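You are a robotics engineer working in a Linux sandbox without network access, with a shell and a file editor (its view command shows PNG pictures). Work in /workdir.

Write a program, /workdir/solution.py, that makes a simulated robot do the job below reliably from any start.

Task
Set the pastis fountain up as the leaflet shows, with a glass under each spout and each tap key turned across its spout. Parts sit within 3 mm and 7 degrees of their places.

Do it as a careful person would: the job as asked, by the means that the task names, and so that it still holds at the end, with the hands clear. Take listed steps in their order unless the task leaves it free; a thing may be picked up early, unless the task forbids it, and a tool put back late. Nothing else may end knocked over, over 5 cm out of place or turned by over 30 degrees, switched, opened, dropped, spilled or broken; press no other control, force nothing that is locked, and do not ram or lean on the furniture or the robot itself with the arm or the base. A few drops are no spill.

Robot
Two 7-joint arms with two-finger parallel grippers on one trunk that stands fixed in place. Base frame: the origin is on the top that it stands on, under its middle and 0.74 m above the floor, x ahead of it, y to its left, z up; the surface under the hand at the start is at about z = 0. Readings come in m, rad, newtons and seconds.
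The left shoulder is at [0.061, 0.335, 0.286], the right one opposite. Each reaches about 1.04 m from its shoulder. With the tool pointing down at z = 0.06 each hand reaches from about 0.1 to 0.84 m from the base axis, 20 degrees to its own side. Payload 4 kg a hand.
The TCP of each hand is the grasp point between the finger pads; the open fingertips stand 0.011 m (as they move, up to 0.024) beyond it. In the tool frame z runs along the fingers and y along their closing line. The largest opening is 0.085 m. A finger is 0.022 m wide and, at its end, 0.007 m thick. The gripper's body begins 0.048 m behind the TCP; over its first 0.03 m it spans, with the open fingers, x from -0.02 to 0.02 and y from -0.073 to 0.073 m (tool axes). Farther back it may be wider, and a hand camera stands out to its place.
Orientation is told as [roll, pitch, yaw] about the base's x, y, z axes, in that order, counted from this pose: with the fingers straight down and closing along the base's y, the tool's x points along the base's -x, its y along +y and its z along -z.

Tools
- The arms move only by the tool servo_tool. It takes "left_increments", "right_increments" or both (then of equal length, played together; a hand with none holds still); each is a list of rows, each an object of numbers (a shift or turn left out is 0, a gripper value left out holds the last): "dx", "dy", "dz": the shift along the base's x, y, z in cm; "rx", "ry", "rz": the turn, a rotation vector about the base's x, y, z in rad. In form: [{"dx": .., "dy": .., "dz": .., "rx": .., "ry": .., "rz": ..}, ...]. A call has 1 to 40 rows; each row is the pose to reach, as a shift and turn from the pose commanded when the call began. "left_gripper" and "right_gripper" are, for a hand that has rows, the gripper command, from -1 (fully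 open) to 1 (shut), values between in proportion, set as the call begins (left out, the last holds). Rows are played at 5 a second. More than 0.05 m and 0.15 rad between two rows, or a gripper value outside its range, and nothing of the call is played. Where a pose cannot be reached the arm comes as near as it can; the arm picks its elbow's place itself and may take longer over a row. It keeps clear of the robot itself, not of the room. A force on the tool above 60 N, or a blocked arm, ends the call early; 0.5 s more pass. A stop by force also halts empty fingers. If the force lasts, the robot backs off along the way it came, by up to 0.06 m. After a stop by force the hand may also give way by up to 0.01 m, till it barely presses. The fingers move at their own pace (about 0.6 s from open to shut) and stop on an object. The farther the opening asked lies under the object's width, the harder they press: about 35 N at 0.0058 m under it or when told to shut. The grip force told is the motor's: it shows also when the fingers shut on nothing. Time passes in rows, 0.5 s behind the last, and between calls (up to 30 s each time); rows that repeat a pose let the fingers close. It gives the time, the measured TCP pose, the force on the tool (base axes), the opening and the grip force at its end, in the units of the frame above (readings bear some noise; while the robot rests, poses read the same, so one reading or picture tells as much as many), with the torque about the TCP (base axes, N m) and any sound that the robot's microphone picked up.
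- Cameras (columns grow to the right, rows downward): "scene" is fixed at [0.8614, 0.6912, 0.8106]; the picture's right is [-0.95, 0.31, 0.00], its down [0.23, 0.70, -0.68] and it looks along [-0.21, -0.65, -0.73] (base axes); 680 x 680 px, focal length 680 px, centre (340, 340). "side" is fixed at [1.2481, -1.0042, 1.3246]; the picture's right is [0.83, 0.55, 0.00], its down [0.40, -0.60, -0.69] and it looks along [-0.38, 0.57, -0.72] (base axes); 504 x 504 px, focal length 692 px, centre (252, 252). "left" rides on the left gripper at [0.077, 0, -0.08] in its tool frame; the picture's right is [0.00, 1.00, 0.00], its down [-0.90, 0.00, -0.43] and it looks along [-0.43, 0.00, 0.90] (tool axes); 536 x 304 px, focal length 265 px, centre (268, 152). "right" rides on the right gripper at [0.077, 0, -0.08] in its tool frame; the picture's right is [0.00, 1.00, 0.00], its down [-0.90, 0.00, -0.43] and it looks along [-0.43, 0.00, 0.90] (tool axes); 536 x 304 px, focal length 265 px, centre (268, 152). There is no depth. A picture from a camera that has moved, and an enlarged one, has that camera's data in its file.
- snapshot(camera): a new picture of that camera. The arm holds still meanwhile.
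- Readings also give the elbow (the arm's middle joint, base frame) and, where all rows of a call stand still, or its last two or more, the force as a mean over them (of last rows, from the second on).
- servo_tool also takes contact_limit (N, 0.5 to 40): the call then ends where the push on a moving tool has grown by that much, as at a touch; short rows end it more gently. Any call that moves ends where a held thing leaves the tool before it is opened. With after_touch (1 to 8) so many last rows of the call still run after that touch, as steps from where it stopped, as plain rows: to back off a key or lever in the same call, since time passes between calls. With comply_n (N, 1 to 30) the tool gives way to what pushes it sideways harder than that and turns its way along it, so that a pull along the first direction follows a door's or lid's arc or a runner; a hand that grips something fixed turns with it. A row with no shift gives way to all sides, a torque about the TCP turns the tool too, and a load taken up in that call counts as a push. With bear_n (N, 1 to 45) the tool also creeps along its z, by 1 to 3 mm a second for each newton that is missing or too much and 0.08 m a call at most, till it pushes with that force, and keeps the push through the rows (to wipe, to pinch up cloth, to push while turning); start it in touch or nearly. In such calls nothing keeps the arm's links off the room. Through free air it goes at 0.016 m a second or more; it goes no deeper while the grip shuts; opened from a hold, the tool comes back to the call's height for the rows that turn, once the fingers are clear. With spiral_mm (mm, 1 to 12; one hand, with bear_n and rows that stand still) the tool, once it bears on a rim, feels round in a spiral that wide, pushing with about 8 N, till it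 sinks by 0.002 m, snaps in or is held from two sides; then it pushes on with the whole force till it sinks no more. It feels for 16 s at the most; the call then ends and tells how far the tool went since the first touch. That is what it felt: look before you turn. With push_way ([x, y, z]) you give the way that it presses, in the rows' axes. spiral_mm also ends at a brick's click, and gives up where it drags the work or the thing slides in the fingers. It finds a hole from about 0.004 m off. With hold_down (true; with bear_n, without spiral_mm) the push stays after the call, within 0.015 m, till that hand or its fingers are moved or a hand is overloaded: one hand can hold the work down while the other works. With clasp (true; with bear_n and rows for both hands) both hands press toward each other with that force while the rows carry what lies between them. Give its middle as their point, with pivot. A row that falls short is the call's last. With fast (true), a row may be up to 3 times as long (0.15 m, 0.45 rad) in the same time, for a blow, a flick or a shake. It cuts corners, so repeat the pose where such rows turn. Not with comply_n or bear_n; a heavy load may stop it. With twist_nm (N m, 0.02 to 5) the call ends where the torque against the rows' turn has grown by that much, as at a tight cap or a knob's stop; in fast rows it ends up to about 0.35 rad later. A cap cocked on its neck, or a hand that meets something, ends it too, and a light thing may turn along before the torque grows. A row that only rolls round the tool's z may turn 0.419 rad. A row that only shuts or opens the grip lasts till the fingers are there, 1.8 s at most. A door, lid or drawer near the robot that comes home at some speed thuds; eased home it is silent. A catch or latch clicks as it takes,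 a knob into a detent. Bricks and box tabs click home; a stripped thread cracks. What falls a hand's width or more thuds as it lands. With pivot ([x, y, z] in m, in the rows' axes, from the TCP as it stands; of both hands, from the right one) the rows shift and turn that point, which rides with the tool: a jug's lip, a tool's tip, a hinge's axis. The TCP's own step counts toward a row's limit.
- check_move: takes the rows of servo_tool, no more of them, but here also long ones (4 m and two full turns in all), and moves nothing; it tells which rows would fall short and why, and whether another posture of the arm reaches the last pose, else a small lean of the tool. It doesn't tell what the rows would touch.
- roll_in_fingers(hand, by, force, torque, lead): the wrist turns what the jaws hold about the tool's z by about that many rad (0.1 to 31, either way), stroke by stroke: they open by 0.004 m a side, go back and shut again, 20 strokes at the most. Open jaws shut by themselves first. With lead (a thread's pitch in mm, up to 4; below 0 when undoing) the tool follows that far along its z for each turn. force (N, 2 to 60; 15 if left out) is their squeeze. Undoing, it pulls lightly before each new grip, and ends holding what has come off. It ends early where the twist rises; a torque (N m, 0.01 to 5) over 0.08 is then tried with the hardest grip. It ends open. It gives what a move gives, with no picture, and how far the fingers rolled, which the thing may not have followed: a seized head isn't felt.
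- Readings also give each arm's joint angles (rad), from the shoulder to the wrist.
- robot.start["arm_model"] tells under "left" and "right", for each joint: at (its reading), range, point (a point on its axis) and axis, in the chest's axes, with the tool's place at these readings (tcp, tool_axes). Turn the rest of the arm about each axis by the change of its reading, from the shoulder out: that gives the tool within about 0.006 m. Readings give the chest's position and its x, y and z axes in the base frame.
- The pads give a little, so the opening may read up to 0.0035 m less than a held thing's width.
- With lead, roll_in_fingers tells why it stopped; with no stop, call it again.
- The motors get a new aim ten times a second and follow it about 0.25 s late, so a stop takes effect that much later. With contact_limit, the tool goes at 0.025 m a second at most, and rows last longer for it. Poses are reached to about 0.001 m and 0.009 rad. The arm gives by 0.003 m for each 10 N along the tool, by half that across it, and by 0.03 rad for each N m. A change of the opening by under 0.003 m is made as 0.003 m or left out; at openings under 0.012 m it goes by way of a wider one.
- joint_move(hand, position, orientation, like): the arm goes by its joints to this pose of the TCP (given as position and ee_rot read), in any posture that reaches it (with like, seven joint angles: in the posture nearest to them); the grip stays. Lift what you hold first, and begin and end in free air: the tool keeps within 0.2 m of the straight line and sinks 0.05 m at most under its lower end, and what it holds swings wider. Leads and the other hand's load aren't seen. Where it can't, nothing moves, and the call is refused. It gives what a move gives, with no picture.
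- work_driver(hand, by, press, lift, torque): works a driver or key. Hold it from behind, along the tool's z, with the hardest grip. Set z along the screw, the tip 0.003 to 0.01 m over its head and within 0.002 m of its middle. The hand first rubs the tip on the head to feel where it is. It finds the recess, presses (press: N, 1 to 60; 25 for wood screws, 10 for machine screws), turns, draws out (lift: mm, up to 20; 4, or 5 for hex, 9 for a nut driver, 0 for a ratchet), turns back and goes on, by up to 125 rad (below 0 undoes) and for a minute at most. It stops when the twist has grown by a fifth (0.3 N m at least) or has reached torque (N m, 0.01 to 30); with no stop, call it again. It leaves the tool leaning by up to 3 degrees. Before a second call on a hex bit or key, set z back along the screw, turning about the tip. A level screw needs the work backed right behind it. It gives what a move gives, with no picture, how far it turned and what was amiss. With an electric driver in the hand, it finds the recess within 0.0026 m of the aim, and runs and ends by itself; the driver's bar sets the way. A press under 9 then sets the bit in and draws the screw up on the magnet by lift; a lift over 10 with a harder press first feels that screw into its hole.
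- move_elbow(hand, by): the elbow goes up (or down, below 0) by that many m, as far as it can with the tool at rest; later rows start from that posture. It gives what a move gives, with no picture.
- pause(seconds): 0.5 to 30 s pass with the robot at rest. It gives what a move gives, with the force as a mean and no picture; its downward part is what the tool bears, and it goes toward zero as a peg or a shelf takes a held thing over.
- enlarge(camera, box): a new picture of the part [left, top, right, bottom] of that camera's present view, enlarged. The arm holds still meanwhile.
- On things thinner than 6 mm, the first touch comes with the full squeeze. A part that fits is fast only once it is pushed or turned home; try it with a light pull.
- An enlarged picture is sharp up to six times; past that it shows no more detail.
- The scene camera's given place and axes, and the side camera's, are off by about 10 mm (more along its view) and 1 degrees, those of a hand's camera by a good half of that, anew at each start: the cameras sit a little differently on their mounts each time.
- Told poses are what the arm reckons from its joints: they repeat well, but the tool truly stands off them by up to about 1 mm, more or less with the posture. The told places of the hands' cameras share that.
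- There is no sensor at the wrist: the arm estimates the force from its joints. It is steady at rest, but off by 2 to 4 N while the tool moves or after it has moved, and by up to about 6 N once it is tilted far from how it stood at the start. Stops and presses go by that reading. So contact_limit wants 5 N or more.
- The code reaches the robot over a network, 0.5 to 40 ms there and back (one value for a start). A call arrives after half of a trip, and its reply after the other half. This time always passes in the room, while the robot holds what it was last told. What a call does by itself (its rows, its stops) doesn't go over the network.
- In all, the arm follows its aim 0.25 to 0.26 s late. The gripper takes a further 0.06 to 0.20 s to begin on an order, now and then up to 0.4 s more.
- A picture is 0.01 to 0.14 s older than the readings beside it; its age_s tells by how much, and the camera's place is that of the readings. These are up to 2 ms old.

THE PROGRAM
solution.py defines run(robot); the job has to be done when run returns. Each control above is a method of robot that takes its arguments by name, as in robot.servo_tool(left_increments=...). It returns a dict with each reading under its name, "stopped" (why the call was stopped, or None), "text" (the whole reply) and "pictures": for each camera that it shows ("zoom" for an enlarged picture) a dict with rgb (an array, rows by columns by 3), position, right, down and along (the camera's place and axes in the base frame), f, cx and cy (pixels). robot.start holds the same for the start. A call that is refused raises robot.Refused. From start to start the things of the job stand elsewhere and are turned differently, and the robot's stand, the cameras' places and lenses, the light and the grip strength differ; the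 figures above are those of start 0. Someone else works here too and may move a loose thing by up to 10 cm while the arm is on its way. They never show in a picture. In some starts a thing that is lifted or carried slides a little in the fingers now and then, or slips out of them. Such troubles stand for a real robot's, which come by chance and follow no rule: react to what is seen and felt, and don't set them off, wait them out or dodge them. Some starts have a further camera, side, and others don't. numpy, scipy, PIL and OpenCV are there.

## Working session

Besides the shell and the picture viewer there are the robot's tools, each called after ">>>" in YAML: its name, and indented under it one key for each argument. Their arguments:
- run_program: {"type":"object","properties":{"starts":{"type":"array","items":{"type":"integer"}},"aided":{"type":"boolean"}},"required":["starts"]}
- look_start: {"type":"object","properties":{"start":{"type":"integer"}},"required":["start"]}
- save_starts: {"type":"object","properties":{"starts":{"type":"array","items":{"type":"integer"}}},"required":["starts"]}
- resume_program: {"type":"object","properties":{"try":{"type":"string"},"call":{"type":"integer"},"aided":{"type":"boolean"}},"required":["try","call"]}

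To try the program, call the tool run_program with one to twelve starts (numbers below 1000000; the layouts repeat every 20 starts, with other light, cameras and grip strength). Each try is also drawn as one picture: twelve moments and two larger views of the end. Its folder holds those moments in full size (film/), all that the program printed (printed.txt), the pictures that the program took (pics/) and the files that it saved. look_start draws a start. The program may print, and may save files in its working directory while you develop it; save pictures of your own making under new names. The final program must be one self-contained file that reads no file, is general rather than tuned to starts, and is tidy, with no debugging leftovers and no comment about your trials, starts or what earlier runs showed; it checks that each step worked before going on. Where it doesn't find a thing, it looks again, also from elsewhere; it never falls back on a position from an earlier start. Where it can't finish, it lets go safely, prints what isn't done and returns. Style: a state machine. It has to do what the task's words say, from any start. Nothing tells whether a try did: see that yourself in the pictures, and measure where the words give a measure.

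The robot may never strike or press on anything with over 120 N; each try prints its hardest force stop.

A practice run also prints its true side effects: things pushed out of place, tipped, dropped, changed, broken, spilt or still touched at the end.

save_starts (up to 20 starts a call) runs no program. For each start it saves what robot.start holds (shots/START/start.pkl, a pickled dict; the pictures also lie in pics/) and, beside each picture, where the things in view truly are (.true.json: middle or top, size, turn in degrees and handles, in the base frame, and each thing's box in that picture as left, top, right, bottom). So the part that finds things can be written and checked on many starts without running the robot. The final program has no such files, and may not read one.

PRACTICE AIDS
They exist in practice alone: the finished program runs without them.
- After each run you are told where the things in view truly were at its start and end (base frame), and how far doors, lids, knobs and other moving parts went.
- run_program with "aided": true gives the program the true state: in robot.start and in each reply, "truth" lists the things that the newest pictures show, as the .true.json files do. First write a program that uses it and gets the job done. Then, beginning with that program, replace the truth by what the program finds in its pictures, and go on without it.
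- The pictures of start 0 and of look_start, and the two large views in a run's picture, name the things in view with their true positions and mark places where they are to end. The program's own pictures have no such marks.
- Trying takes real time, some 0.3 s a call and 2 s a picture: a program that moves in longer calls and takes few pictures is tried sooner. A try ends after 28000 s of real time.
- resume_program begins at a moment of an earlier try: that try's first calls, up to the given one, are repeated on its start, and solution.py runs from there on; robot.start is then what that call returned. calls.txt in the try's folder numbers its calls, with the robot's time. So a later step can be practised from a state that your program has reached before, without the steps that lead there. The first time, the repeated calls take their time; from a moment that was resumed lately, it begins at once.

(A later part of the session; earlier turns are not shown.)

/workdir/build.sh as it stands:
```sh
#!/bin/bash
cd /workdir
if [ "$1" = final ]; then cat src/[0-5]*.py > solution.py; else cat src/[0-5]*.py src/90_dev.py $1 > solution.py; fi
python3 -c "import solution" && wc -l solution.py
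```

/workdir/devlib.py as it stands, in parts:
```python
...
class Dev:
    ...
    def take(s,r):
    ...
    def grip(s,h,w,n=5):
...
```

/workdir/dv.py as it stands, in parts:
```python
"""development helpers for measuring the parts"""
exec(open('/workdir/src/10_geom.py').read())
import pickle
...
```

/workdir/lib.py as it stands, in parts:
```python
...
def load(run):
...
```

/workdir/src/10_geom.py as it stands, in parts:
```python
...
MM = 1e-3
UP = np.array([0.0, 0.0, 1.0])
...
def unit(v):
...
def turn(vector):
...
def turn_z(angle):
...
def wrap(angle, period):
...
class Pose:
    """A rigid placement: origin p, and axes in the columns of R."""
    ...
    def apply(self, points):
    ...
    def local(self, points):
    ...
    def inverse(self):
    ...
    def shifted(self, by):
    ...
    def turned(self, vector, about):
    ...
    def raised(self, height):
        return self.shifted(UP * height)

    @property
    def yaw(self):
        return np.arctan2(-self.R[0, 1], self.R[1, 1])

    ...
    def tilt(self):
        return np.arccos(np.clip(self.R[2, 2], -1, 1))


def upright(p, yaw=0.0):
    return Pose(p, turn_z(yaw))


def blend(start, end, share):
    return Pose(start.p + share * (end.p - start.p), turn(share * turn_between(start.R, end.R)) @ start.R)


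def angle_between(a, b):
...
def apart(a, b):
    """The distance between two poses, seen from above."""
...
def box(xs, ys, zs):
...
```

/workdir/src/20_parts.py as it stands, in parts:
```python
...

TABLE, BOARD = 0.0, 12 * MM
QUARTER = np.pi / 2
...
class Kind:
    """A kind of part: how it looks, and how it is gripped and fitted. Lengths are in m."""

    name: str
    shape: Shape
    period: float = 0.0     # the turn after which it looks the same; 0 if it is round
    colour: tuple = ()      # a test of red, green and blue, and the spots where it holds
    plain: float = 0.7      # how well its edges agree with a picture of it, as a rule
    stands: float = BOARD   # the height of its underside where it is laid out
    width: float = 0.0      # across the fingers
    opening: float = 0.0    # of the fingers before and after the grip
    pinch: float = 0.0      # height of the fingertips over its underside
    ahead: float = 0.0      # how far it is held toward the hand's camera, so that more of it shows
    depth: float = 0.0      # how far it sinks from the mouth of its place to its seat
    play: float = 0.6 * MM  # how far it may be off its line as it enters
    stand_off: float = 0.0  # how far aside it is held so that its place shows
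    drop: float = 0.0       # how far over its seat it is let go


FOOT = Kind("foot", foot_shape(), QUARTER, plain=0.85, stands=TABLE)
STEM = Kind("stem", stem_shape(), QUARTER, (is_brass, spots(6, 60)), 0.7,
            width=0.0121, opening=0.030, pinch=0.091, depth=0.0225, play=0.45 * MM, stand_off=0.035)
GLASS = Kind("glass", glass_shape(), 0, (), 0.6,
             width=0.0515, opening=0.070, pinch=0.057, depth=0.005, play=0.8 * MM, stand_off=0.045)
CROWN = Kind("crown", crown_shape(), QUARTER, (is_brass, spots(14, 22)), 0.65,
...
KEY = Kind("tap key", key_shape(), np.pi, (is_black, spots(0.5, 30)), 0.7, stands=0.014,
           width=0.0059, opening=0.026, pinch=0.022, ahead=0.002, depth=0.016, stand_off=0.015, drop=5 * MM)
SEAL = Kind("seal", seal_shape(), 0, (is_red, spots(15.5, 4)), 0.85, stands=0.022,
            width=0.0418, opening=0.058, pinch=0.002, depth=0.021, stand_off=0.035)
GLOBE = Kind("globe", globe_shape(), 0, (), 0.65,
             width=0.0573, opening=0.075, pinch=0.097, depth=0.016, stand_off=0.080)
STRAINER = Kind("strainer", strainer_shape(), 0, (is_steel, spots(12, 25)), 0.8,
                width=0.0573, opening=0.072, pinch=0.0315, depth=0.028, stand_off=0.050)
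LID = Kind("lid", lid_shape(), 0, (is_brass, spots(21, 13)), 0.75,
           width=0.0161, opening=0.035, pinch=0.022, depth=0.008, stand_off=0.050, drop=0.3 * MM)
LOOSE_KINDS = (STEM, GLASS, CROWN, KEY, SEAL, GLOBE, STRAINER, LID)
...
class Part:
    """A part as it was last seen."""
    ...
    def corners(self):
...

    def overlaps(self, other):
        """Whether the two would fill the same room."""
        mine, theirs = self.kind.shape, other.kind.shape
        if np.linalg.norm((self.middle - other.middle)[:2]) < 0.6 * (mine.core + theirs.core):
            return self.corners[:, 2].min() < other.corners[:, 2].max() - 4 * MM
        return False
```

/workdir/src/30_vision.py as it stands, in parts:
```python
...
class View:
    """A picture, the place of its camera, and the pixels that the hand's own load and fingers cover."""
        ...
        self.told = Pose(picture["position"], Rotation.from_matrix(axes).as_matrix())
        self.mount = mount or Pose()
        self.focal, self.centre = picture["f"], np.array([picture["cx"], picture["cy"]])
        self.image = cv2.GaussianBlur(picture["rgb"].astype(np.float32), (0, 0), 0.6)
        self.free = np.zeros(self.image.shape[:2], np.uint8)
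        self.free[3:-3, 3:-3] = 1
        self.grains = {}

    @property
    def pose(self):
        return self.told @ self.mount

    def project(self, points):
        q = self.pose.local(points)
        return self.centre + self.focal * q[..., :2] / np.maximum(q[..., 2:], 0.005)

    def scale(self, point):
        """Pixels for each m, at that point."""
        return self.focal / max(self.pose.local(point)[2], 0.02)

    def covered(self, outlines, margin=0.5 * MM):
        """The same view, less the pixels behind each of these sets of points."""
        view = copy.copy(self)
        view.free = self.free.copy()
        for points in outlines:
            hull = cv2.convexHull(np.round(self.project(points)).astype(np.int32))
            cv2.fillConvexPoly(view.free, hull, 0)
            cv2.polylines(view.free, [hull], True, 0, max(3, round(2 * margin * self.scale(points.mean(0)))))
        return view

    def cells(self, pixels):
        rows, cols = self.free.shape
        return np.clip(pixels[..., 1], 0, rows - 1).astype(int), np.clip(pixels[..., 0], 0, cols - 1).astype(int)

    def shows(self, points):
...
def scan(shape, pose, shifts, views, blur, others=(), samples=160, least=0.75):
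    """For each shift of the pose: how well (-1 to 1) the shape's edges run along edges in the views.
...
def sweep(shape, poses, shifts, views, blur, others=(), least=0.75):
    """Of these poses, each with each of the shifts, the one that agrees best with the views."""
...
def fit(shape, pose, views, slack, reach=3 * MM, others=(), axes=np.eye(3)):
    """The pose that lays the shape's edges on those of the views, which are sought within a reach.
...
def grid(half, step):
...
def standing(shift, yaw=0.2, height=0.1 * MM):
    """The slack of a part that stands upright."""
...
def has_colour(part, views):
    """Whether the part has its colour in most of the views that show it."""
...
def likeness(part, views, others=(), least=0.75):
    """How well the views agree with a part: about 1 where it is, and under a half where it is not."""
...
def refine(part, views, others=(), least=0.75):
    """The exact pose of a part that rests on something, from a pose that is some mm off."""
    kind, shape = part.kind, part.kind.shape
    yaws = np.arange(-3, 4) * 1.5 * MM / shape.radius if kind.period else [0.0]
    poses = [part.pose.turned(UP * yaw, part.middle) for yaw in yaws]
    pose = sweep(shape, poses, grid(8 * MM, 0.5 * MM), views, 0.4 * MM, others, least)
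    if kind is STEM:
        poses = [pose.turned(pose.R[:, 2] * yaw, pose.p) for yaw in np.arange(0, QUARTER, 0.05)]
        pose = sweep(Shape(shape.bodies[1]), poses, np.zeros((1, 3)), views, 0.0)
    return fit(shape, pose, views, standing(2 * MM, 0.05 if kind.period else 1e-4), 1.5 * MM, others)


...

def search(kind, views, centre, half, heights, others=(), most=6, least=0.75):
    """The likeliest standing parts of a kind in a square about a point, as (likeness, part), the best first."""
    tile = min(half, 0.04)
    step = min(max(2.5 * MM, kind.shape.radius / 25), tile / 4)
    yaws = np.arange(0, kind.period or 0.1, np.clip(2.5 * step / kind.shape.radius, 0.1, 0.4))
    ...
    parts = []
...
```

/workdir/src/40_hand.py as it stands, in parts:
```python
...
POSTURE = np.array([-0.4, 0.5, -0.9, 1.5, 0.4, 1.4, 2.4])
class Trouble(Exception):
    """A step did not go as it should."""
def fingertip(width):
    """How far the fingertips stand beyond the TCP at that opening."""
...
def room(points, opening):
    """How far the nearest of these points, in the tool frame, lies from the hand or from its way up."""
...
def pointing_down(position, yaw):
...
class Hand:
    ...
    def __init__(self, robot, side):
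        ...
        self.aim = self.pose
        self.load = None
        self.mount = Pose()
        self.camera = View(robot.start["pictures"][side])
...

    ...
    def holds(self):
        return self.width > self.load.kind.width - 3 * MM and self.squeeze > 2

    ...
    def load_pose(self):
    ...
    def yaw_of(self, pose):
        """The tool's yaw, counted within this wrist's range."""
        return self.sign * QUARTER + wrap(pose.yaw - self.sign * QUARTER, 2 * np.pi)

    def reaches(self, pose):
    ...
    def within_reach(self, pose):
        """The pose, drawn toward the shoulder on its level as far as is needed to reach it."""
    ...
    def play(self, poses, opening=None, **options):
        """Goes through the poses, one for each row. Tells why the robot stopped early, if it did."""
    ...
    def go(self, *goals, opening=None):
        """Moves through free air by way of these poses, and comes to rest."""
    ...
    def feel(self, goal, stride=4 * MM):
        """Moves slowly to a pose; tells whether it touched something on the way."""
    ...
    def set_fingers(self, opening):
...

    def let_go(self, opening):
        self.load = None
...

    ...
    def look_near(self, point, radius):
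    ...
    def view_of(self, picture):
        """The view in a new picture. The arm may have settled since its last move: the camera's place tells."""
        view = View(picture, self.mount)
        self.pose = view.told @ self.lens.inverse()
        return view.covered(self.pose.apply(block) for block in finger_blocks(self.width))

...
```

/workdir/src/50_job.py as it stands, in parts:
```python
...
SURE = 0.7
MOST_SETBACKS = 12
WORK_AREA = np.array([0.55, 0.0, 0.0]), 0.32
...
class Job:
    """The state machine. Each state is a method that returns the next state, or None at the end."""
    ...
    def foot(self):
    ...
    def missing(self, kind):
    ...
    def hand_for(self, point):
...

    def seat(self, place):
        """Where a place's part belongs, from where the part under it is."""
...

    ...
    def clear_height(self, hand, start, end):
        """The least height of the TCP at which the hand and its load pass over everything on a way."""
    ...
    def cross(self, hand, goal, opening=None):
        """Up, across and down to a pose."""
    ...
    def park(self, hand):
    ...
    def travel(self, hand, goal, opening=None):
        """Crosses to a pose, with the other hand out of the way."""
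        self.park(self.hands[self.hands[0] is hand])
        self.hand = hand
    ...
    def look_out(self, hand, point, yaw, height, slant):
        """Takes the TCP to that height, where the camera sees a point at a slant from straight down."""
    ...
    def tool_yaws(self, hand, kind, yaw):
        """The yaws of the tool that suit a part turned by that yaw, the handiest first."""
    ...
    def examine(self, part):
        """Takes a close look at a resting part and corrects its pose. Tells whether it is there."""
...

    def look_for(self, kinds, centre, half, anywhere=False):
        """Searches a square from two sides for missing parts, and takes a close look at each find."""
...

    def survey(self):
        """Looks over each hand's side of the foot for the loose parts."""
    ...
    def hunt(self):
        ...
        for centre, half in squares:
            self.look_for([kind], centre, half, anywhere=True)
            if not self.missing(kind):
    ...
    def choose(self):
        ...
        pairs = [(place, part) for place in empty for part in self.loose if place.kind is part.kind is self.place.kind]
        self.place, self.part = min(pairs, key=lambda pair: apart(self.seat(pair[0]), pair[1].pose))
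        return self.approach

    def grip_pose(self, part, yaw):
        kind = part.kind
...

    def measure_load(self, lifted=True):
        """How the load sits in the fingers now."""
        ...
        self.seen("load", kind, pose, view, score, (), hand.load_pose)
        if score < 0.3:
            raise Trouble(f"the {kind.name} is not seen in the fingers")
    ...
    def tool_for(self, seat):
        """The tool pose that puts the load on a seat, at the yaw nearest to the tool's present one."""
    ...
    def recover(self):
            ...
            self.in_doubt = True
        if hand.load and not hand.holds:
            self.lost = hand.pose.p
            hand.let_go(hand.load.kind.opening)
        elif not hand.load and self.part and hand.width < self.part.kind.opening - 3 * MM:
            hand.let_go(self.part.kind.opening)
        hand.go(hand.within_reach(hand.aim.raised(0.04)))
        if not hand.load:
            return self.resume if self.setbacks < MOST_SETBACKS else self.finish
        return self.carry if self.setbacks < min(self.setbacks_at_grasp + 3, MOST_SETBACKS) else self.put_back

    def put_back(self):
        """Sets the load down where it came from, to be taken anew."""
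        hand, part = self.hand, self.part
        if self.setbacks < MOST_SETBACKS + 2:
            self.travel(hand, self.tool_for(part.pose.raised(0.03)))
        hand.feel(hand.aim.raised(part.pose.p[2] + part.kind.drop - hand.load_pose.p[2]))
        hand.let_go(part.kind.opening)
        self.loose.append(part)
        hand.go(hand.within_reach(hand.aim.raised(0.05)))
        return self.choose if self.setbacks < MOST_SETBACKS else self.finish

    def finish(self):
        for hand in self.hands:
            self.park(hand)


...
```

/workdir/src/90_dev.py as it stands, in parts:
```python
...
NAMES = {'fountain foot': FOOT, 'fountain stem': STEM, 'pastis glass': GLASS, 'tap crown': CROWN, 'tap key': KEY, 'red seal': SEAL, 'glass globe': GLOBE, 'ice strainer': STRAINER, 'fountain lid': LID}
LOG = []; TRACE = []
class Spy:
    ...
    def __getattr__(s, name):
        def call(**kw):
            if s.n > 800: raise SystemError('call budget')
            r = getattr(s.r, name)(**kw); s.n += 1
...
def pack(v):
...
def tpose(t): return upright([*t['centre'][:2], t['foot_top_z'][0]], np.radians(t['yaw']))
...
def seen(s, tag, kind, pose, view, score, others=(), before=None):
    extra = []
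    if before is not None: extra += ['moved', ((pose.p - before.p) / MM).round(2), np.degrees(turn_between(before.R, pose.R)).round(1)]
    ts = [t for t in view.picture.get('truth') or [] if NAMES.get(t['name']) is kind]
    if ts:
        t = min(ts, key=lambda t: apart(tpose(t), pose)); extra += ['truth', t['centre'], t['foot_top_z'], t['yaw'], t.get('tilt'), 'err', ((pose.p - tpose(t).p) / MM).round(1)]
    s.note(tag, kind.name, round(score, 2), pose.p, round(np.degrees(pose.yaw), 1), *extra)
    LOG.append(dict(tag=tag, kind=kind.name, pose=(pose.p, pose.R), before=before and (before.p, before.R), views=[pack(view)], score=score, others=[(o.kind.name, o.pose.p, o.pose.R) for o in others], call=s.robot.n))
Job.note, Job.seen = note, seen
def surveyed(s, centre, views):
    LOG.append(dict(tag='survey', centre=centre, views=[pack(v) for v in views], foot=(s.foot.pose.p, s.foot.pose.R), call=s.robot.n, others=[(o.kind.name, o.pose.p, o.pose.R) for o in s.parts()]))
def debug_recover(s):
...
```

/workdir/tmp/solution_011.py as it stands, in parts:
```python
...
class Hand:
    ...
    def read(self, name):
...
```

View /workdir/tmp/a.png

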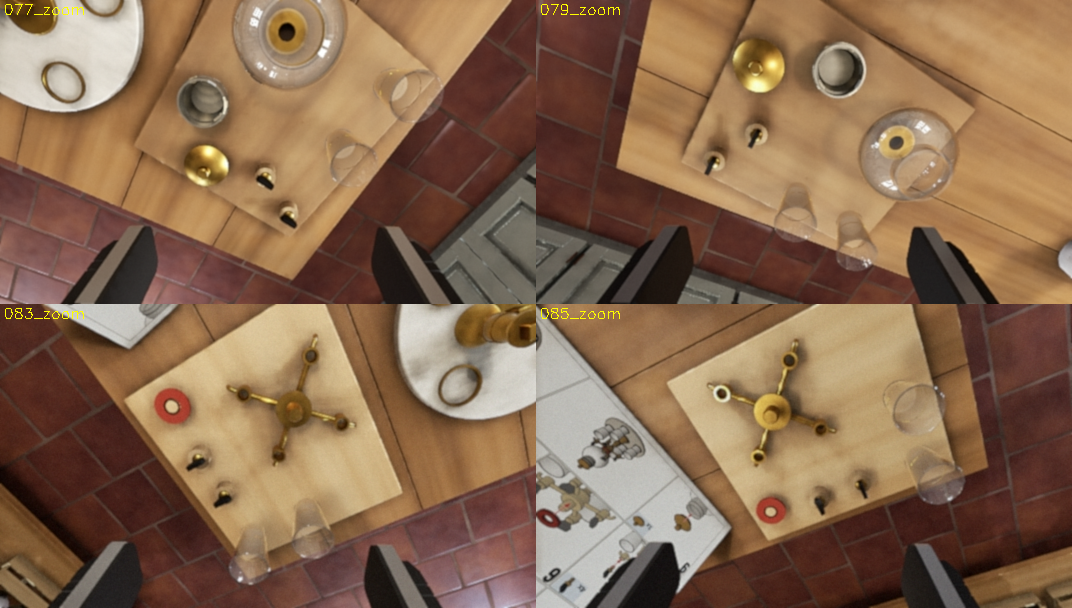

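```bash
cd /workdir; cp -r src tmp/src_012; python3 - <<'EOF'
def edit(p, *pairs):
    s=open(p).read()
    for a,b in pairs:
        assert s.count(a)==1,(p,a,s.count(a)); s=s.replace(a,b)
    open(p,'w').write(s)
def between(p,a,b,new):
    s=open(p).read(); i=s.index(a); j=s.index(b,i) if b else len(s); open(p,'w').write(s[:i]+new+s[j:])

edit('src/10_geom.py',
('''        return self.shifted(UP * height)
''','''        return self.shifted(UP * height)

    def backed(self, length):
        return self.shifted(-self.R[:, 2] * length)
'''),
('''        return np.arccos(np.clip(self.R[2, 2], -1, 1))
''','''        return np.arccos(np.clip(self.R[2, 2], -1, 1))

    @property
    def lean(self):
        """The shortest turn from upright to this pose."""
        return unit(np.cross(UP, self.R[:, 2])) * self.tilt

    def stood_up(self):
        return self.turned(-self.lean, self.p)
'''))

edit('src/20_parts.py',
('TABLE, BOARD = 0.0, 12 * MM','TABLE, BOARD, MARBLE = 0.0, 12 * MM, 16 * MM'),
('''    drop: float = 0.0       # how far over its seat it is let go
''','''    drop: float = 0.0       # how far over its seat it is let go
    tilts: tuple = ()       # at which it may come to rest after a fall, in rad
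    waist: tuple = ()       # where along its axis it is gripped when it lies, and its width there
'''),
('stand_off=0.035)\nGLASS','stand_off=0.035,\n            tilts=(0.15, 1.665), waist=(0.048, 0.0258))\nGLASS'),
('stand_off=0.045)','stand_off=0.045,\n             tilts=(0.15, 1.477), waist=(0.020, 0.043))'),
('drop=5 * MM)','drop=2.5 * MM,\n           tilts=(1.344, 1.815), waist=(0.002, 0.0094))'),
('depth=0.021, stand_off=0.035)','depth=0.021, stand_off=0.035, tilts=(0.3,))'),
('stand_off=0.080)','stand_off=0.080, tilts=(0.15,))'),
('depth=0.028, stand_off=0.050)','depth=0.028, stand_off=0.050,\n                tilts=(0.2, 1.39), waist=(0.010, 0.0487))'),
('drop=0.3 * MM)','drop=0.3 * MM, tilts=(0.25,))'))
between('src/20_parts.py','    def overlaps',None,'''    @property
    def lies(self):
        return bool(self.kind.waist) and self.pose.tilt > 0.8

    @property
    def width(self):
        return self.kind.waist[1] if self.lies else self.kind.width

    @property
    def opening(self):
        return self.width + self.kind.opening - self.kind.width

    def overlaps(self, other):
        """Whether the two would fill the same room."""
        mine, theirs = self.kind.shape, other.kind.shape
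        if np.linalg.norm((self.middle - other.middle)[:2]) < 0.6 * (mine.core + theirs.core):
            return self.corners[:, 2].min() < other.pose.apply(theirs.bodies[0].corners)[:, 2].max() - 3 * MM
        return False
''')

edit('src/30_vision.py',
('''    yaws = np.arange(-3, 4) * 1.5 * MM / shape.radius if kind.period else [0.0]
''','''    turns = kind.period or part.lies
    yaws = np.arange(-3, 4) * 1.5 * MM / shape.radius if turns else [0.0]
'''),
('standing(2 * MM, 0.05 if kind.period else 1e-4), 1.5 * MM, others)','standing(2 * MM, 0.05 if turns else 1e-4), 1.5 * MM, others)'))
between('src/30_vision.py','def search',None,'''def refine_fallen(part, views, others):
    """The pose of a part that may lean or lie on anything, from views of two sides."""
    shape, steps = part.kind.shape, np.arange(-7, 8) * MM
    pose = sweep(shape, [part.pose], np.array(box(steps, steps, steps)), views, 0.8 * MM, others)
    for reach in (4 * MM, 2 * MM):
        pose = fit(shape, pose, views, [4 * MM] * 3 + [0.1] * 3, reach, others)
    surface = min((TABLE, BOARD, MARBLE, part.kind.stands), key=lambda height: abs(height - pose.p[2]))
    if pose.tilt < 0.05 and abs(pose.p[2] - surface) < 2 * MM:
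        pose = upright([*pose.apply(shape.middle)[:2], surface], pose.yaw)
    return refine(Part(part.kind, pose), views, others)


def resting_poses(kind, fallen, step):
    """The poses in which a part may be found, with its middle over the origin."""
    shape, poses = kind.shape, []
    for tilt in (0.0, *kind.tilts) if fallen else (0.0,):
        pose = Pose(R=turn([tilt, 0, 0]))
        pose.p -= [*pose.apply(shape.middle)[:2], pose.apply(shape.corners)[:, 2].min()]
        lever = max(shape.radius if kind.period else 0, np.sin(tilt) * shape.height / 2, MM)
        yaws = np.arange(0, 2 * np.pi if tilt else kind.period or 0.1, np.clip(2.5 * step / lever, 0.1, 0.4))
        heights = {TABLE, BOARD, MARBLE, BOARD if tilt else kind.stands} if fallen else {kind.stands}
        poses += [upright(UP * height, yaw) @ pose for height in heights for yaw in yaws]
    return poses


def search(kind, views, centre, half, others=(), most=6, least=0.75, fallen=False):
    """The likeliest parts of a kind in a square about a point, as (likeness, part), the best first."""
    tile = min(half, 0.04)
    step = min(max(2.5 * MM, kind.shape.radius / 25), tile / 4)
    poses, shifts, peaks = resting_poses(kind, fallen, step), grid(tile, step), []
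    side = round(np.sqrt(len(shifts)))
    for middle in grid(tile * np.ceil(half / tile), 2 * tile) + [*centre[:2], 0]:
        near = [view for view in views if view.shows(middle + grid(1.5 * tile, tile)).any()]
        if near:
            scores = np.array([scan(kind.shape, pose.shifted(middle), shifts, near, 0.6 * step, least=least)
                               for pose in poses])
            best = scores.max(0)
            for i in np.flatnonzero(best == ndimage.maximum_filter(best.reshape(side, side), 7).ravel()):
                peaks.append((best[i], Part(kind, poses[scores[:, i].argmax()].shifted(middle + shifts[i]))))
    parts = []
    for _, part in sorted(peaks, key=lambda peak: -peak[0])[:40 * most]:
        if (len(parts) < most and all(np.linalg.norm(part.middle - other.middle) > 6 * MM for other in parts)
                and has_colour(part, views) and not any(part.overlaps(other) for other in others)):
            parts.append(part)
    slack = [5 * MM] * 3 + [0.1, 0.1, 0.2] if fallen else standing(0.01, 0.3 if kind.period else 1e-4)
    for part in parts:
        part.pose = fit(kind.shape, part.pose, views, slack, others=others)
    return sorted(((likeness(part, views, others, least), part) for part in parts), key=lambda find: -find[0])
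''')

edit('src/40_hand.py',
('''        """The view in a new picture. The arm may have settled since its last move: the camera's place tells."""
        view = View(picture, self.mount)
        self.pose = view.told @ self.lens.inverse()
''','''        """The view in a new picture. The camera's told place on the tool shifts a little with the posture,
        and the load goes with it."""
        view = View(picture, self.mount)
        before, self.lens = self.lens, self.pose.inverse() @ view.told
        if self.load:
            self.load.pose = self.lens @ before.inverse() @ self.load.pose
'''),
('''        self.load = None
        self.mount''','''        self.load, self.load_width = None, 0.0
        self.mount'''),
('self.width > self.load.kind.width - 3 * MM and','self.width > 0.93 * self.load_width - 2 * MM and'),
('return self.sign * QUARTER + wrap(pose.yaw - self.sign * QUARTER, 2 * np.pi)','return self.sign * POSTURE[6] + wrap(pose.yaw - self.sign * POSTURE[6], 2 * np.pi)'),
('''    def let_go(self''','''    def take(self, part, grip):
        """Moves to a grip and closes the fingers, which bring the part into line with them."""
        if self.feel(grip):
            raise Trouble(f"the fingers met something beside the {part.kind.name}")
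        self.set_fingers(part.width - 4 * MM)
        self.play([self.aim] * 2)
        if abs(self.width - part.width) > 3 * MM:
            raise Trouble(f"the fingers missed the {part.kind.name}")
        self.load = Part(part.kind, Pose(self.pose.local(part.pose.p) * [1, 0, 1], grip.R.T @ part.pose.R))
        self.load_width = self.width

    def let_go(self'''))
EOF
grep -n "search(" src/50_job.py
```

```text
139:            for score, foot in search(FOOT, [view], *WORK_AREA, [TABLE], most=3)[:1]:
153:                pose = search(FOOT, [view], self.foot.pose.p, 0.04, [TABLE], most=1)[0][1].pose
183:            finds += search(kind, views, centre, half, heights, self.parts(), 8 if kind in (GLASS, KEY) else 3)
318:        for score, foot in search(FOOT, [view], before.p, 0.12, [TABLE], most=3, least=0.3)[:1]:
```

```bash
cd /workdir; cat > ed.py <<'EOF'
def edit(p, *pairs):
    s=open(p).read()
    for a,b in pairs:
        assert s.count(a)==1,(p,a,s.count(a)); s=s.replace(a,b)
    open(p,'w').write(s)
def between(p,a,b,new):
    s=open(p).read(); i=s.index(a); j=s.index(b,i) if b else len(s); open(p,'w').write(s[:i]+new+s[j:])
EOF
python3 - <<'EOF'
from ed import *
edit('src/40_hand.py',('self.width > 0.93 * self.load_width - 2 * MM and','self.width > self.load_width - 3 * MM and'),('self.load_width = self.width','self.load_width = part.width'))
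edit('src/20_parts.py',('self.pose.tilt > 0.8','self.pose.tilt > 1.1'),('return self.width + self.kind.opening - self.kind.width','return max(self.kind.opening, self.width + 0.014)'))
J='src/50_job.py'
edit(J,('*WORK_AREA, [TABLE], most=3','*WORK_AREA, most=3'),('0.04, [TABLE], most=1','0.04, most=1'),('0.12, [TABLE], most=3','0.12, most=3'),
('''    def seat(self, place):''','''    def other(self, hand):
        return self.hands[self.hands[0] is hand]

    def seat(self, place):'''),
('self.park(self.hands[self.hands[0] is hand])','self.park(self.other(hand))'),
('anywhere=True','fallen=True'),
('key=lambda pair: apart(self.seat(pair[0]), pair[1].pose))','key=lambda pair: pair[1].lies + apart(self.seat(pair[0]), pair[1].pose))'))
between(J,'    def look_for','    def survey','''    def study(self, part):
        """Finds how a part that may have fallen rests, from close by on two sides. Tells whether it is there."""
        hand, views, others = self.hand_for(part.middle), [], self.parts(but=part)
        for yaw in np.array([1.7, 0.1]) + 0.5 * (self.setbacks % 3):
            self.look_out(hand, part.middle, yaw, part.corners[:, 2].max() + 0.1, 0.35)
            views.append(hand.look(part))
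        before = part.pose
        part.pose = refine_fallen(part, views, others)
        self.seen("study", part.kind, part.pose, views, likeness(part, views, others), others, before)
        return likeness(part, views, others) > SURE

    def look_for(self, kinds, centre, half, fallen=False):
        """Searches a square from two sides for missing parts, and takes a close look at each find."""
        hand, views, finds = self.hand_for(centre), [], []
        for yaw in np.array([0.0, 1.5]) + 0.5 * (self.setbacks % 3):
            self.look_out(hand, centre, yaw, 0.30, 0.3)
            views.append(hand.look_near(centre, half))
        self.surveyed(centre, views)
        for kind in filter(self.missing, kinds):
            finds += search(kind, views, centre, half, self.parts(), 8 if kind in (GLASS, KEY) else 3, fallen=fallen)
        finds = [part for score, part in sorted(finds, key=lambda find: -find[0]) if score > 0.45]
        for part in finds[:3] if fallen else finds:
            if self.missing(part.kind) and not any(part.overlaps(other) for other in self.parts()):
                if self.study(part) if fallen else self.examine(part):
                    self.loose.append(part)

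''')
between(J,'    def grip_pose','    def measure_load','''    def grips(self, hand, part):
        """The tool poses for taking a part, the handiest first: by its top, or by its waist if it lies."""
        kind, pose = part.kind, part.pose
        if part.lies:
            waist = pose.apply(UP * kind.waist[0])
            tips = max(part.corners[:, 2].min() + 2 * MM, waist[2] - 0.012)
            return [pointing_down([*waist[:2], tips + fingertip(part.width)], np.arctan2(pose.R[1, 2], pose.R[0, 2]))]
        over = [kind.ahead, 0, kind.pinch + fingertip(kind.width)]
        return [pointing_down(pose.p + turn_z(yaw) @ over, yaw).turned(pose.lean, pose.p)
                for yaw in self.tool_yaws(hand, kind, pose.stood_up().yaw)]

    def best_grip(self, hand, part):
        """The handiest grip that leaves the open fingers room about a part."""
        def cramp(grip):
            rooms = [room(grip.local(other.corners), part.opening) for other in self.parts(but=part)]
            return -min(*rooms, 0.012) + (not hand.reaches(grip.raised(0.05)))
        return min(self.grips(hand, part), key=cramp)

    def nearest_grip(self, hand, part, tool):
        return min(self.grips(hand, part), key=lambda grip: angle_between(grip, tool))

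    def approach(self):
        """Comes down over the part, until two looks in a row show it in one place."""
        part, kind, hand = self.part, self.part.kind, self.hand_for(self.part.middle)
        grip = self.best_grip(hand, part)
        self.travel(hand, grip.raised(max(self.clear_height(hand, grip.p, grip.p) - grip.p[2], 0.05)), part.opening)
        for look in range(5):
            before = part.pose
            if not self.examine(part):
                self.loose.remove(part)
                self.lost = before.p
                raise Trouble(f"the {kind.name} is not where it was")
            if look and apart(before, part.pose) < 1.5 * MM:
                return self.grasp
            grip = self.best_grip(hand, part)
            hover = grip.backed(part.corners[:, 2].max() + 0.012 + fingertip(part.width) - grip.p[2])
            hand.go(hover.raised(hand.aim.p[2] - hover.p[2]), hover)
        raise Trouble(f"the {kind.name} does not stand still")

    def grasp(self):
        hand, part = self.hand, self.part
        hand.take(part, self.nearest_grip(hand, part, hand.aim))
        self.loose.remove(part)
        self.setbacks_at_grasp = self.setbacks
        if not part.lies:
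            hand.load.pose = self.measure_load(lifted=False)
        hand.go(hand.aim.raised(0.025))
        return self.hand_over if part.lies else self.carry

    def hand_over(self):
        """Passes a part that was lying to the other hand, which takes it by its top. Each hand leans halfway."""
        giver, taker, part = self.hand, self.other(self.hand), self.part
        spot = self.foot.pose.p + [-0.05, giver.sign * 0.25, 0]
        level = pointing_down(spot, giver.sign * 3 * QUARTER).raised(self.clear_height(giver, spot, spot) + 0.04)
        self.travel(giver, level)
        giver.go(level.turned(-giver.load_pose.lean / 2, level.p))
        offered = Part(part.kind, giver.load_pose)
        grip = self.nearest_grip(taker, offered, pointing_down(spot, np.pi))
        self.hand = taker
        self.cross(taker, grip.backed(0.08), part.kind.opening)
        taker.go(grip.backed(0.035))
        self.seen("offered", part.kind, offered.pose, taker.look(offered), 0, (), giver.pose)
        taker.take(offered, grip)
        giver.let_go(part.opening)
        part.pose = Pose([*part.middle[:2], part.corners[:, 2].min()], (taker.rest @ taker.load.pose).R)
        giver.go(giver.aim.backed(0.1))
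        taker.go(pointing_down(taker.aim.backed(0.05).p, taker.aim.yaw))
        taker.load.pose = self.measure_load(lifted=part.kind is not KEY)
        return self.carry

''')
edit(J,('if score < 0.3:','if lifted and score < 0.3:'))
between(J,'        if hand.load and not hand.holds:','    def finish','''        if hand.load and not hand.holds:
            self.lost, hand.load = hand.pose.p, None
        if self.part and not hand.load:
            hand.set_fingers(max(hand.width, self.part.opening))
        hand.go(hand.within_reach(hand.aim.backed(0.04)))
        self.hand = self.other(hand) if self.other(hand).load else hand
        if not self.hand.load:
            return self.resume if self.setbacks < MOST_SETBACKS else self.finish
        if self.setbacks >= min(self.setbacks_at_grasp + 3, MOST_SETBACKS):
            return self.put_back
        return self.hand_over if self.part.lies else self.carry

    def put_back(self):
        """Sets the load down where it came from, to be taken anew."""
        hand, part = self.hand, self.part
        down = (part.pose @ hand.load.pose.inverse()).raised(part.kind.drop)
        if self.setbacks < MOST_SETBACKS + 2:
            self.travel(hand, down.raised(0.03))
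        hand.feel(hand.aim.raised(down.p[2] - hand.aim.p[2]))
        hand.let_go(part.opening)
        self.loose.append(part)
        hand.go(hand.within_reach(hand.aim.backed(0.05)))
        return self.choose if self.setbacks < MOST_SETBACKS else self.finish

''')
D='src/90_dev.py'
edit(D,('''    extra = []
''','''    extra = []; views = view if isinstance(view, list) else [view]; view = views[0]
'''),('views=[pack(view)]','views=[pack(v) for v in views]'),
("""t = min(ts, key=lambda t: apart(tpose(t), pose)); extra += ['truth', t['centre'], t['foot_top_z'], t['yaw'], t.get('tilt'), 'err', ((pose.p - tpose(t).p) / MM).round(1)]""",
"""mid = pose.apply(kind.shape.middle); t = min(ts, key=lambda t: np.linalg.norm(t['centre'] - mid)); extra += ['truth', t['centre'], t['foot_top_z'], t['yaw'], t.get('tilt'), 'err', ((mid - t['centre']) / MM).round(1)]"""),
("round(np.degrees(pose.yaw), 1), *extra","round(np.degrees(pose.yaw), 1), f't{np.degrees(pose.tilt):.1f}', *extra"),
('s.n > 800','s.n > BUDGET'),('LOG = []; TRACE = []','LOG = []; TRACE = []; BUDGET = 800'))
EOF
cat > src/91_drop.py <<'EOF'

# dev: lets chosen parts fall once, to practise the recovery
BUDGET = 1300; MOST_SETBACKS = 24
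_carry = Job.carry
DROPS = {STEM: [(0.7, 0.012)], GLASS: [(0.8, 0.008)], KEY: [(0.2, 0.05), (0.3, 0.03)], STRAINER: [(1.0, 0.015)]}
def carry(s):
    hand, kind = s.hand, s.hand.load.kind
    rng = np.random.default_rng(int(abs(s.foot.pose.p[0]) * 1e6) + s.robot.n)
    if DROPS.get(kind) and abs(s.part.pose.p[2] - kind.stands) < MM and s.setbacks_at_grasp == s.setbacks and hand is s.hand_for(s.part.pose.p):
        lean, height = DROPS[kind].pop(0)
        best = None
        for _ in range(300):
            spot = s.foot.pose.p + [rng.uniform(-0.12, 0.1), hand.sign * rng.uniform(0.16, 0.38), 0]
            a = rng.uniform(0, 6.28); way = np.array([np.cos(a), np.sin(a), 0])
            pts = spot + np.outer([0, 0.5, 1.0, 1.3], way) * kind.shape.height
            free = min(np.linalg.norm((p.corners[:, None] - pts)[..., :2], axis=-1).min() for p in s.parts())
            free = min(free, 0.74 - pts[:, 0].max(), 0.4 - np.abs(pts[:, 1] - s.foot.pose.p[1]).max())
            if best is None or min(free, 0.05) > best[0]: best = (min(free, 0.05), spot, way)
        _, spot, way = best
        tool = s.tool_for(Pose(spot + UP * 0.012)); hand.go(hand.aim.raised(0.03))
        s.travel(hand, tool.raised(0.13))
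        tool = tool.turned(np.cross(UP, way) * lean, spot + UP * 0.012)
        low = (tool @ hand.load.pose).apply(kind.shape.corners)[:, 2].min()
        tool = tool.raised(0.012 + height - low)
        hand.go(tool.raised(0.1), tool)
        print('DROP', kind.name, s.robot.n, spot.round(3), way.round(2))
        hand.set_fingers(kind.opening + 0.01)
        raise SystemError('still held')
    return _carry(s)
carry.__name__ = 'carry'
Job.carry = carry
EOF
./build.sh src/91_drop.py
```

```text
1482 solution.py
```

>>> run_program:
  starts: [30,31]
  aided: true

```text
start 30: the program ran to its end; ended at 811 s after 383 calls; force stops 0; side effects: fountain key3 is still touched; picture: runs/013_start30/film.png
truly, at the start (base frame, m): fountain foot middle [0.577, 0.036, 0.021], turned 91.0 degrees; fountain stem middle [0.698, -0.144, 0.063], turned 90.0 degrees; pastis glass middle [0.451, 0.422, 0.049], turned 94.0 degrees; pastis glass middle [0.698, -0.322, 0.049], turned 90.0 degrees; pastis glass middle [0.698, -0.232, 0.049], turned 90.0 degrees; pastis glass middle [0.541, 0.428, 0.049], turned 94.0 degrees; tap crown middle [0.555, -0.182, 0.035], turned 90.0 degrees; tap key middle [0.66, 0.441, 0.033], turned 94.0 degrees; tap key middle [0.615, -0.317, 0.033], turned 90.0 degrees; tap key middle [0.555, -0.317, 0.033], turned 90.0 degrees; tap key middle [0.635, 0.38, 0.033], turned 94.0 degrees; red seal middle [0.485, -0.307, 0.025], turned 90.0 degrees; glass globe middle [0.485, 0.289, 0.067], turned 94.0 degrees; ice strainer middle [0.599, 0.262, 0.033], turned 94.0 degrees; fountain lid middle [0.674, 0.311, 0.03], turned 94.0 degrees; fountain leaflet middle [0.285, -0.122, 0.133], turned 86.0 degrees
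truly, at the end (base frame, m): fountain foot middle [0.577, 0.036, 0.021], turned 91.0 degrees; fountain stem middle [0.576, 0.037, 0.071], turned 91.0 degrees; pastis glass middle [0.519, 0.091, 0.053], turned 94.0 degrees; pastis glass middle [0.522, -0.021, 0.053], turned 90.0 degrees; pastis glass middle [0.634, -0.018, 0.053], turned 91.0 degrees; pastis glass middle [0.632, 0.095, 0.053], turned 112.0 degrees; tap crown middle [0.576, 0.036, 0.131], turned 91.0 degrees; tap key middle [0.618, 0.08, 0.135], turned 136.0 degrees; tap key middle [0.62, -0.005, 0.135], turned 47.0 degrees; tap key middle [0.534, -0.007, 0.135], turned 136.0 degrees; tap key middle [0.334, -0.033, 0.591], turned -180.0 degrees; red seal middle [0.485, -0.307, 0.025], turned 90.0 degrees; glass globe middle [0.485, 0.289, 0.067], turned 94.0 degrees; ice strainer middle [0.599, 0.262, 0.033], turned 94.0 degrees; fountain lid middle [0.674, 0.311, 0.03], turned 94.0 degrees; dark fountain parts board middle [0.562, 0.34, 0.015], turned 94.0 degrees
ight hand out of reach, approached as far as the arm can: row 1 (row 1: joint 6 at its end (1 is at the shoulder); short by 0.007 m and 0.017 rad)
   |376| hardest press of base, trunk or arm so far: 36 N
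   |376| stops so far: 1
recover: the right hand did not get there: out of reach
   at call 376
   |377| right hand out of reach, approached as far as the arm can: row 1 (row 1: joint 6 at its end (1 is at the shoulder); short by 0.006 m and 0.017 rad)
   |377| hardest press of base, trunk or arm so far: 36 N
   |377| stops so far: 1
recover: the right hand did not get there: out of reach
   at call 377
   |378| right hand out of reach, approached as far as the arm can: row 1 (row 1: joint 6 at its end (1 is at the shoulder); short by 0.008 m and 0.0 rad)
   |378| hardest press of base, trunk or arm so far: 36 N
   |378| stops so far: 1
recover: the right hand did not get there: out of reach
   at call 378
   |379| right hand out of reach, approached as far as the arm can: row 1 (row 1: joint 6 at its end (1 is at the shoulder); short by 0.008 m and 0.0 rad)
   |379| hardest press of base, trunk or arm so far: 36 N
   |379| stops so far: 1
recover: the right hand did not get there: out of reach
   at call 379
   |380| right hand out of reach, approached as far as the arm can: row 2 (row 2: joint 6 at its end (1 is at the shoulder); short by 0.018 m and 0.035 rad)
   |380| hardest press of base, trunk or arm so far: 36 N
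   |380| stops so far: 1
recover: the right hand did not get there: out of reach
   at call 380
   |381| right hand out of reach, approached as far as the arm can: row 2 (row 2: joint 6 at its end (1 is at the shoulder); short by 0.02 m and 0.017 rad)
   |381| hardest press of base, trunk or arm so far: 36 N
   |381| stops so far: 1
recover: the right hand did not get there: out of reach
   at call 381
   |382| right hand out of reach, approached as far as the arm can: row 1 (row 1: joint 6 at its end (1 is at the shoulder); short by 0.009 m and 0.0 rad)
   |382| hardest press of base, trunk or arm so far: 36 N
   |382| stops so far: 1
recover: the right hand did not get there: out of reach
   at call 382
   |383| right hand out of reach, approached as far as the arm can: row 1 (row 1: joint 6 at its end (1 is at the shoulder); short by 0.009 m and 0.0 rad)
   |383| hardest press of base, trunk or arm so far: 36 N
   |383| stops so far: 1
recover: the right hand did not get there: out of reach
Not done: tap key, seal, globe, strainer, lid

start 31: the program ran to its end; ended at 711 s after 380 calls; force stops 0; side effects: none; picture: runs/013_start31/film.png
truly, at the start (base frame, m): fountain foot middle [0.571, 0.034, 0.021], turned 90.0 degrees; fountain stem middle [0.698, -0.144, 0.063], turned 90.0 degrees; pastis glass middle [0.484, 0.413, 0.049], turned 93.0 degrees; pastis glass middle [0.698, -0.322, 0.049], turned 90.0 degrees; pastis glass middle [0.698, -0.232, 0.049], turned 90.0 degrees; pastis glass middle [0.573, 0.419, 0.049], turned 93.0 degrees; tap crown middle [0.555, -0.182, 0.035], turned 90.0 degrees; tap key middle [0.693, 0.431, 0.033], turned 93.0 degrees; tap key middle [0.615, -0.317, 0.033], turned 90.0 degrees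; tap key middle [0.555, -0.317, 0.033], turned 90.0 degrees; tap key middle [0.666, 0.369, 0.033], turned 93.0 degrees; red seal middle [0.485, -0.307, 0.025], turned 90.0 degrees; glass globe middle [0.516, 0.28, 0.067], turned 93.0 degrees; ice strainer middle [0.63, 0.252, 0.033], turned 93.0 degrees; fountain lid middle [0.706, 0.3, 0.03], turned 93.0 degrees; fountain leaflet middle [0.299, -0.153, 0.133], turned 83.0 degrees
truly, at the end (base frame, m): fountain foot middle [0.571, 0.034, 0.021], turned 90.0 degrees; fountain stem middle [0.572, 0.034, 0.071], turned 91.0 degrees; pastis glass middle [0.515, 0.09, 0.053], turned 115.0 degrees; pastis glass middle [0.515, -0.023, 0.053], turned 90.0 degrees; pastis glass middle [0.628, -0.021, 0.053], turned 90.0 degrees; pastis glass middle [0.628, 0.09, 0.053], turned 93.0 degrees; tap crown middle [0.572, 0.034, 0.131], turned 90.0 degrees; tap key middle [0.614, 0.076, 0.135], turned 168.0 degrees; tap key middle [0.614, -0.009, 0.135], turned -134.0 degrees; tap key middle [0.53, -0.009, 0.135], turned 137.0 degrees; tap key middle [0.485, 0.202, 0.031], turned -47.0 degrees; red seal middle [0.485, -0.307, 0.025], turned 90.0 degrees; glass globe middle [0.515, 0.281, 0.067], turned 98.0 degrees; ice strainer middle [0.63, 0.252, 0.033], turned 93.0 degrees; fountain lid middle [0.706, 0.3, 0.03], turned 93.0 degrees; dark fountain parts board middle [0.594, 0.33, 0.015], turned 93.0 degrees
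at call 354
   |356| right hand out of reach, approached as far as the arm can: row 4 (row 4: joint 4 at its end (1 is at the shoulder); short by 0.006 m and 0.0 rad)
put_back: the right hand did not get there: out of reach
   at call 356
   |358| right hand out of reach, approached as far as the arm can: row 4 (row 4: joint 4 at its end (1 is at the shoulder); short by 0.006 m and 0.0 rad)
put_back: the right hand did not get there: out of reach
   at call 358
   |360| right hand out of reach, approached as far as the arm can: row 4 (row 4: joint 4 at its end (1 is at the shoulder); short by 0.006 m and 0.0 rad)
put_back: the right hand did not get there: out of reach
   at call 360
   |362| right hand out of reach, approached as far as the arm can: row 4 (row 4: joint 4 at its end (1 is at the shoulder); short by 0.006 m and 0.0 rad)
put_back: the right hand did not get there: out of reach
   at call 362
   |364| right hand out of reach, approached as far as the arm can: row 4 (row 4: joint 4 at its end (1 is at the shoulder); short by 0.006 m and 0.0 rad)
put_back: the right hand did not get there: out of reach
   at call 364
   |366| right hand out of reach, approached as far as the arm can: row 4 (row 4: joint 4 at its end (1 is at the shoulder); short by 0.007 m and 0.0 rad)
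put_back: the right hand did not get there: out of reach
   at call 366
   |368| right hand out of reach, approached as far as the arm can: row 4 (row 4: joint 4 at its end (1 is at the shoulder); short by 0.007 m and 0.0 rad)
put_back: the right hand did not get there: out of reach
   at call 368
   |370| right hand out of reach, approached as far as the arm can: row 4 (row 4: joint 4 at its end (1 is at the shoulder); short by 0.007 m and 0.0 rad)
put_back: the right hand did not get there: out of reach
   at call 370
   |372| right hand out of reach, approached as far as the arm can: row 4 (row 4: joint 4 at its end (1 is at the shoulder); short by 0.007 m and 0.0 rad)
put_back: the right hand did not get there: out of reach
   at call 372
   |374| right hand out of reach, approached as far as the arm can: row 4 (row 4: joint 4 at its end (1 is at the shoulder); short by 0.006 m and 0.0 rad)
put_back: the right hand did not get there: out of reach
   at call 374
   |376| stopped in row 36 (right hand): the force on the tool changed by as much as was asked; the commanded pose now lies on the row's line, as far along as the tool got
Not done: tap key, seal, globe, strainer, lid
```

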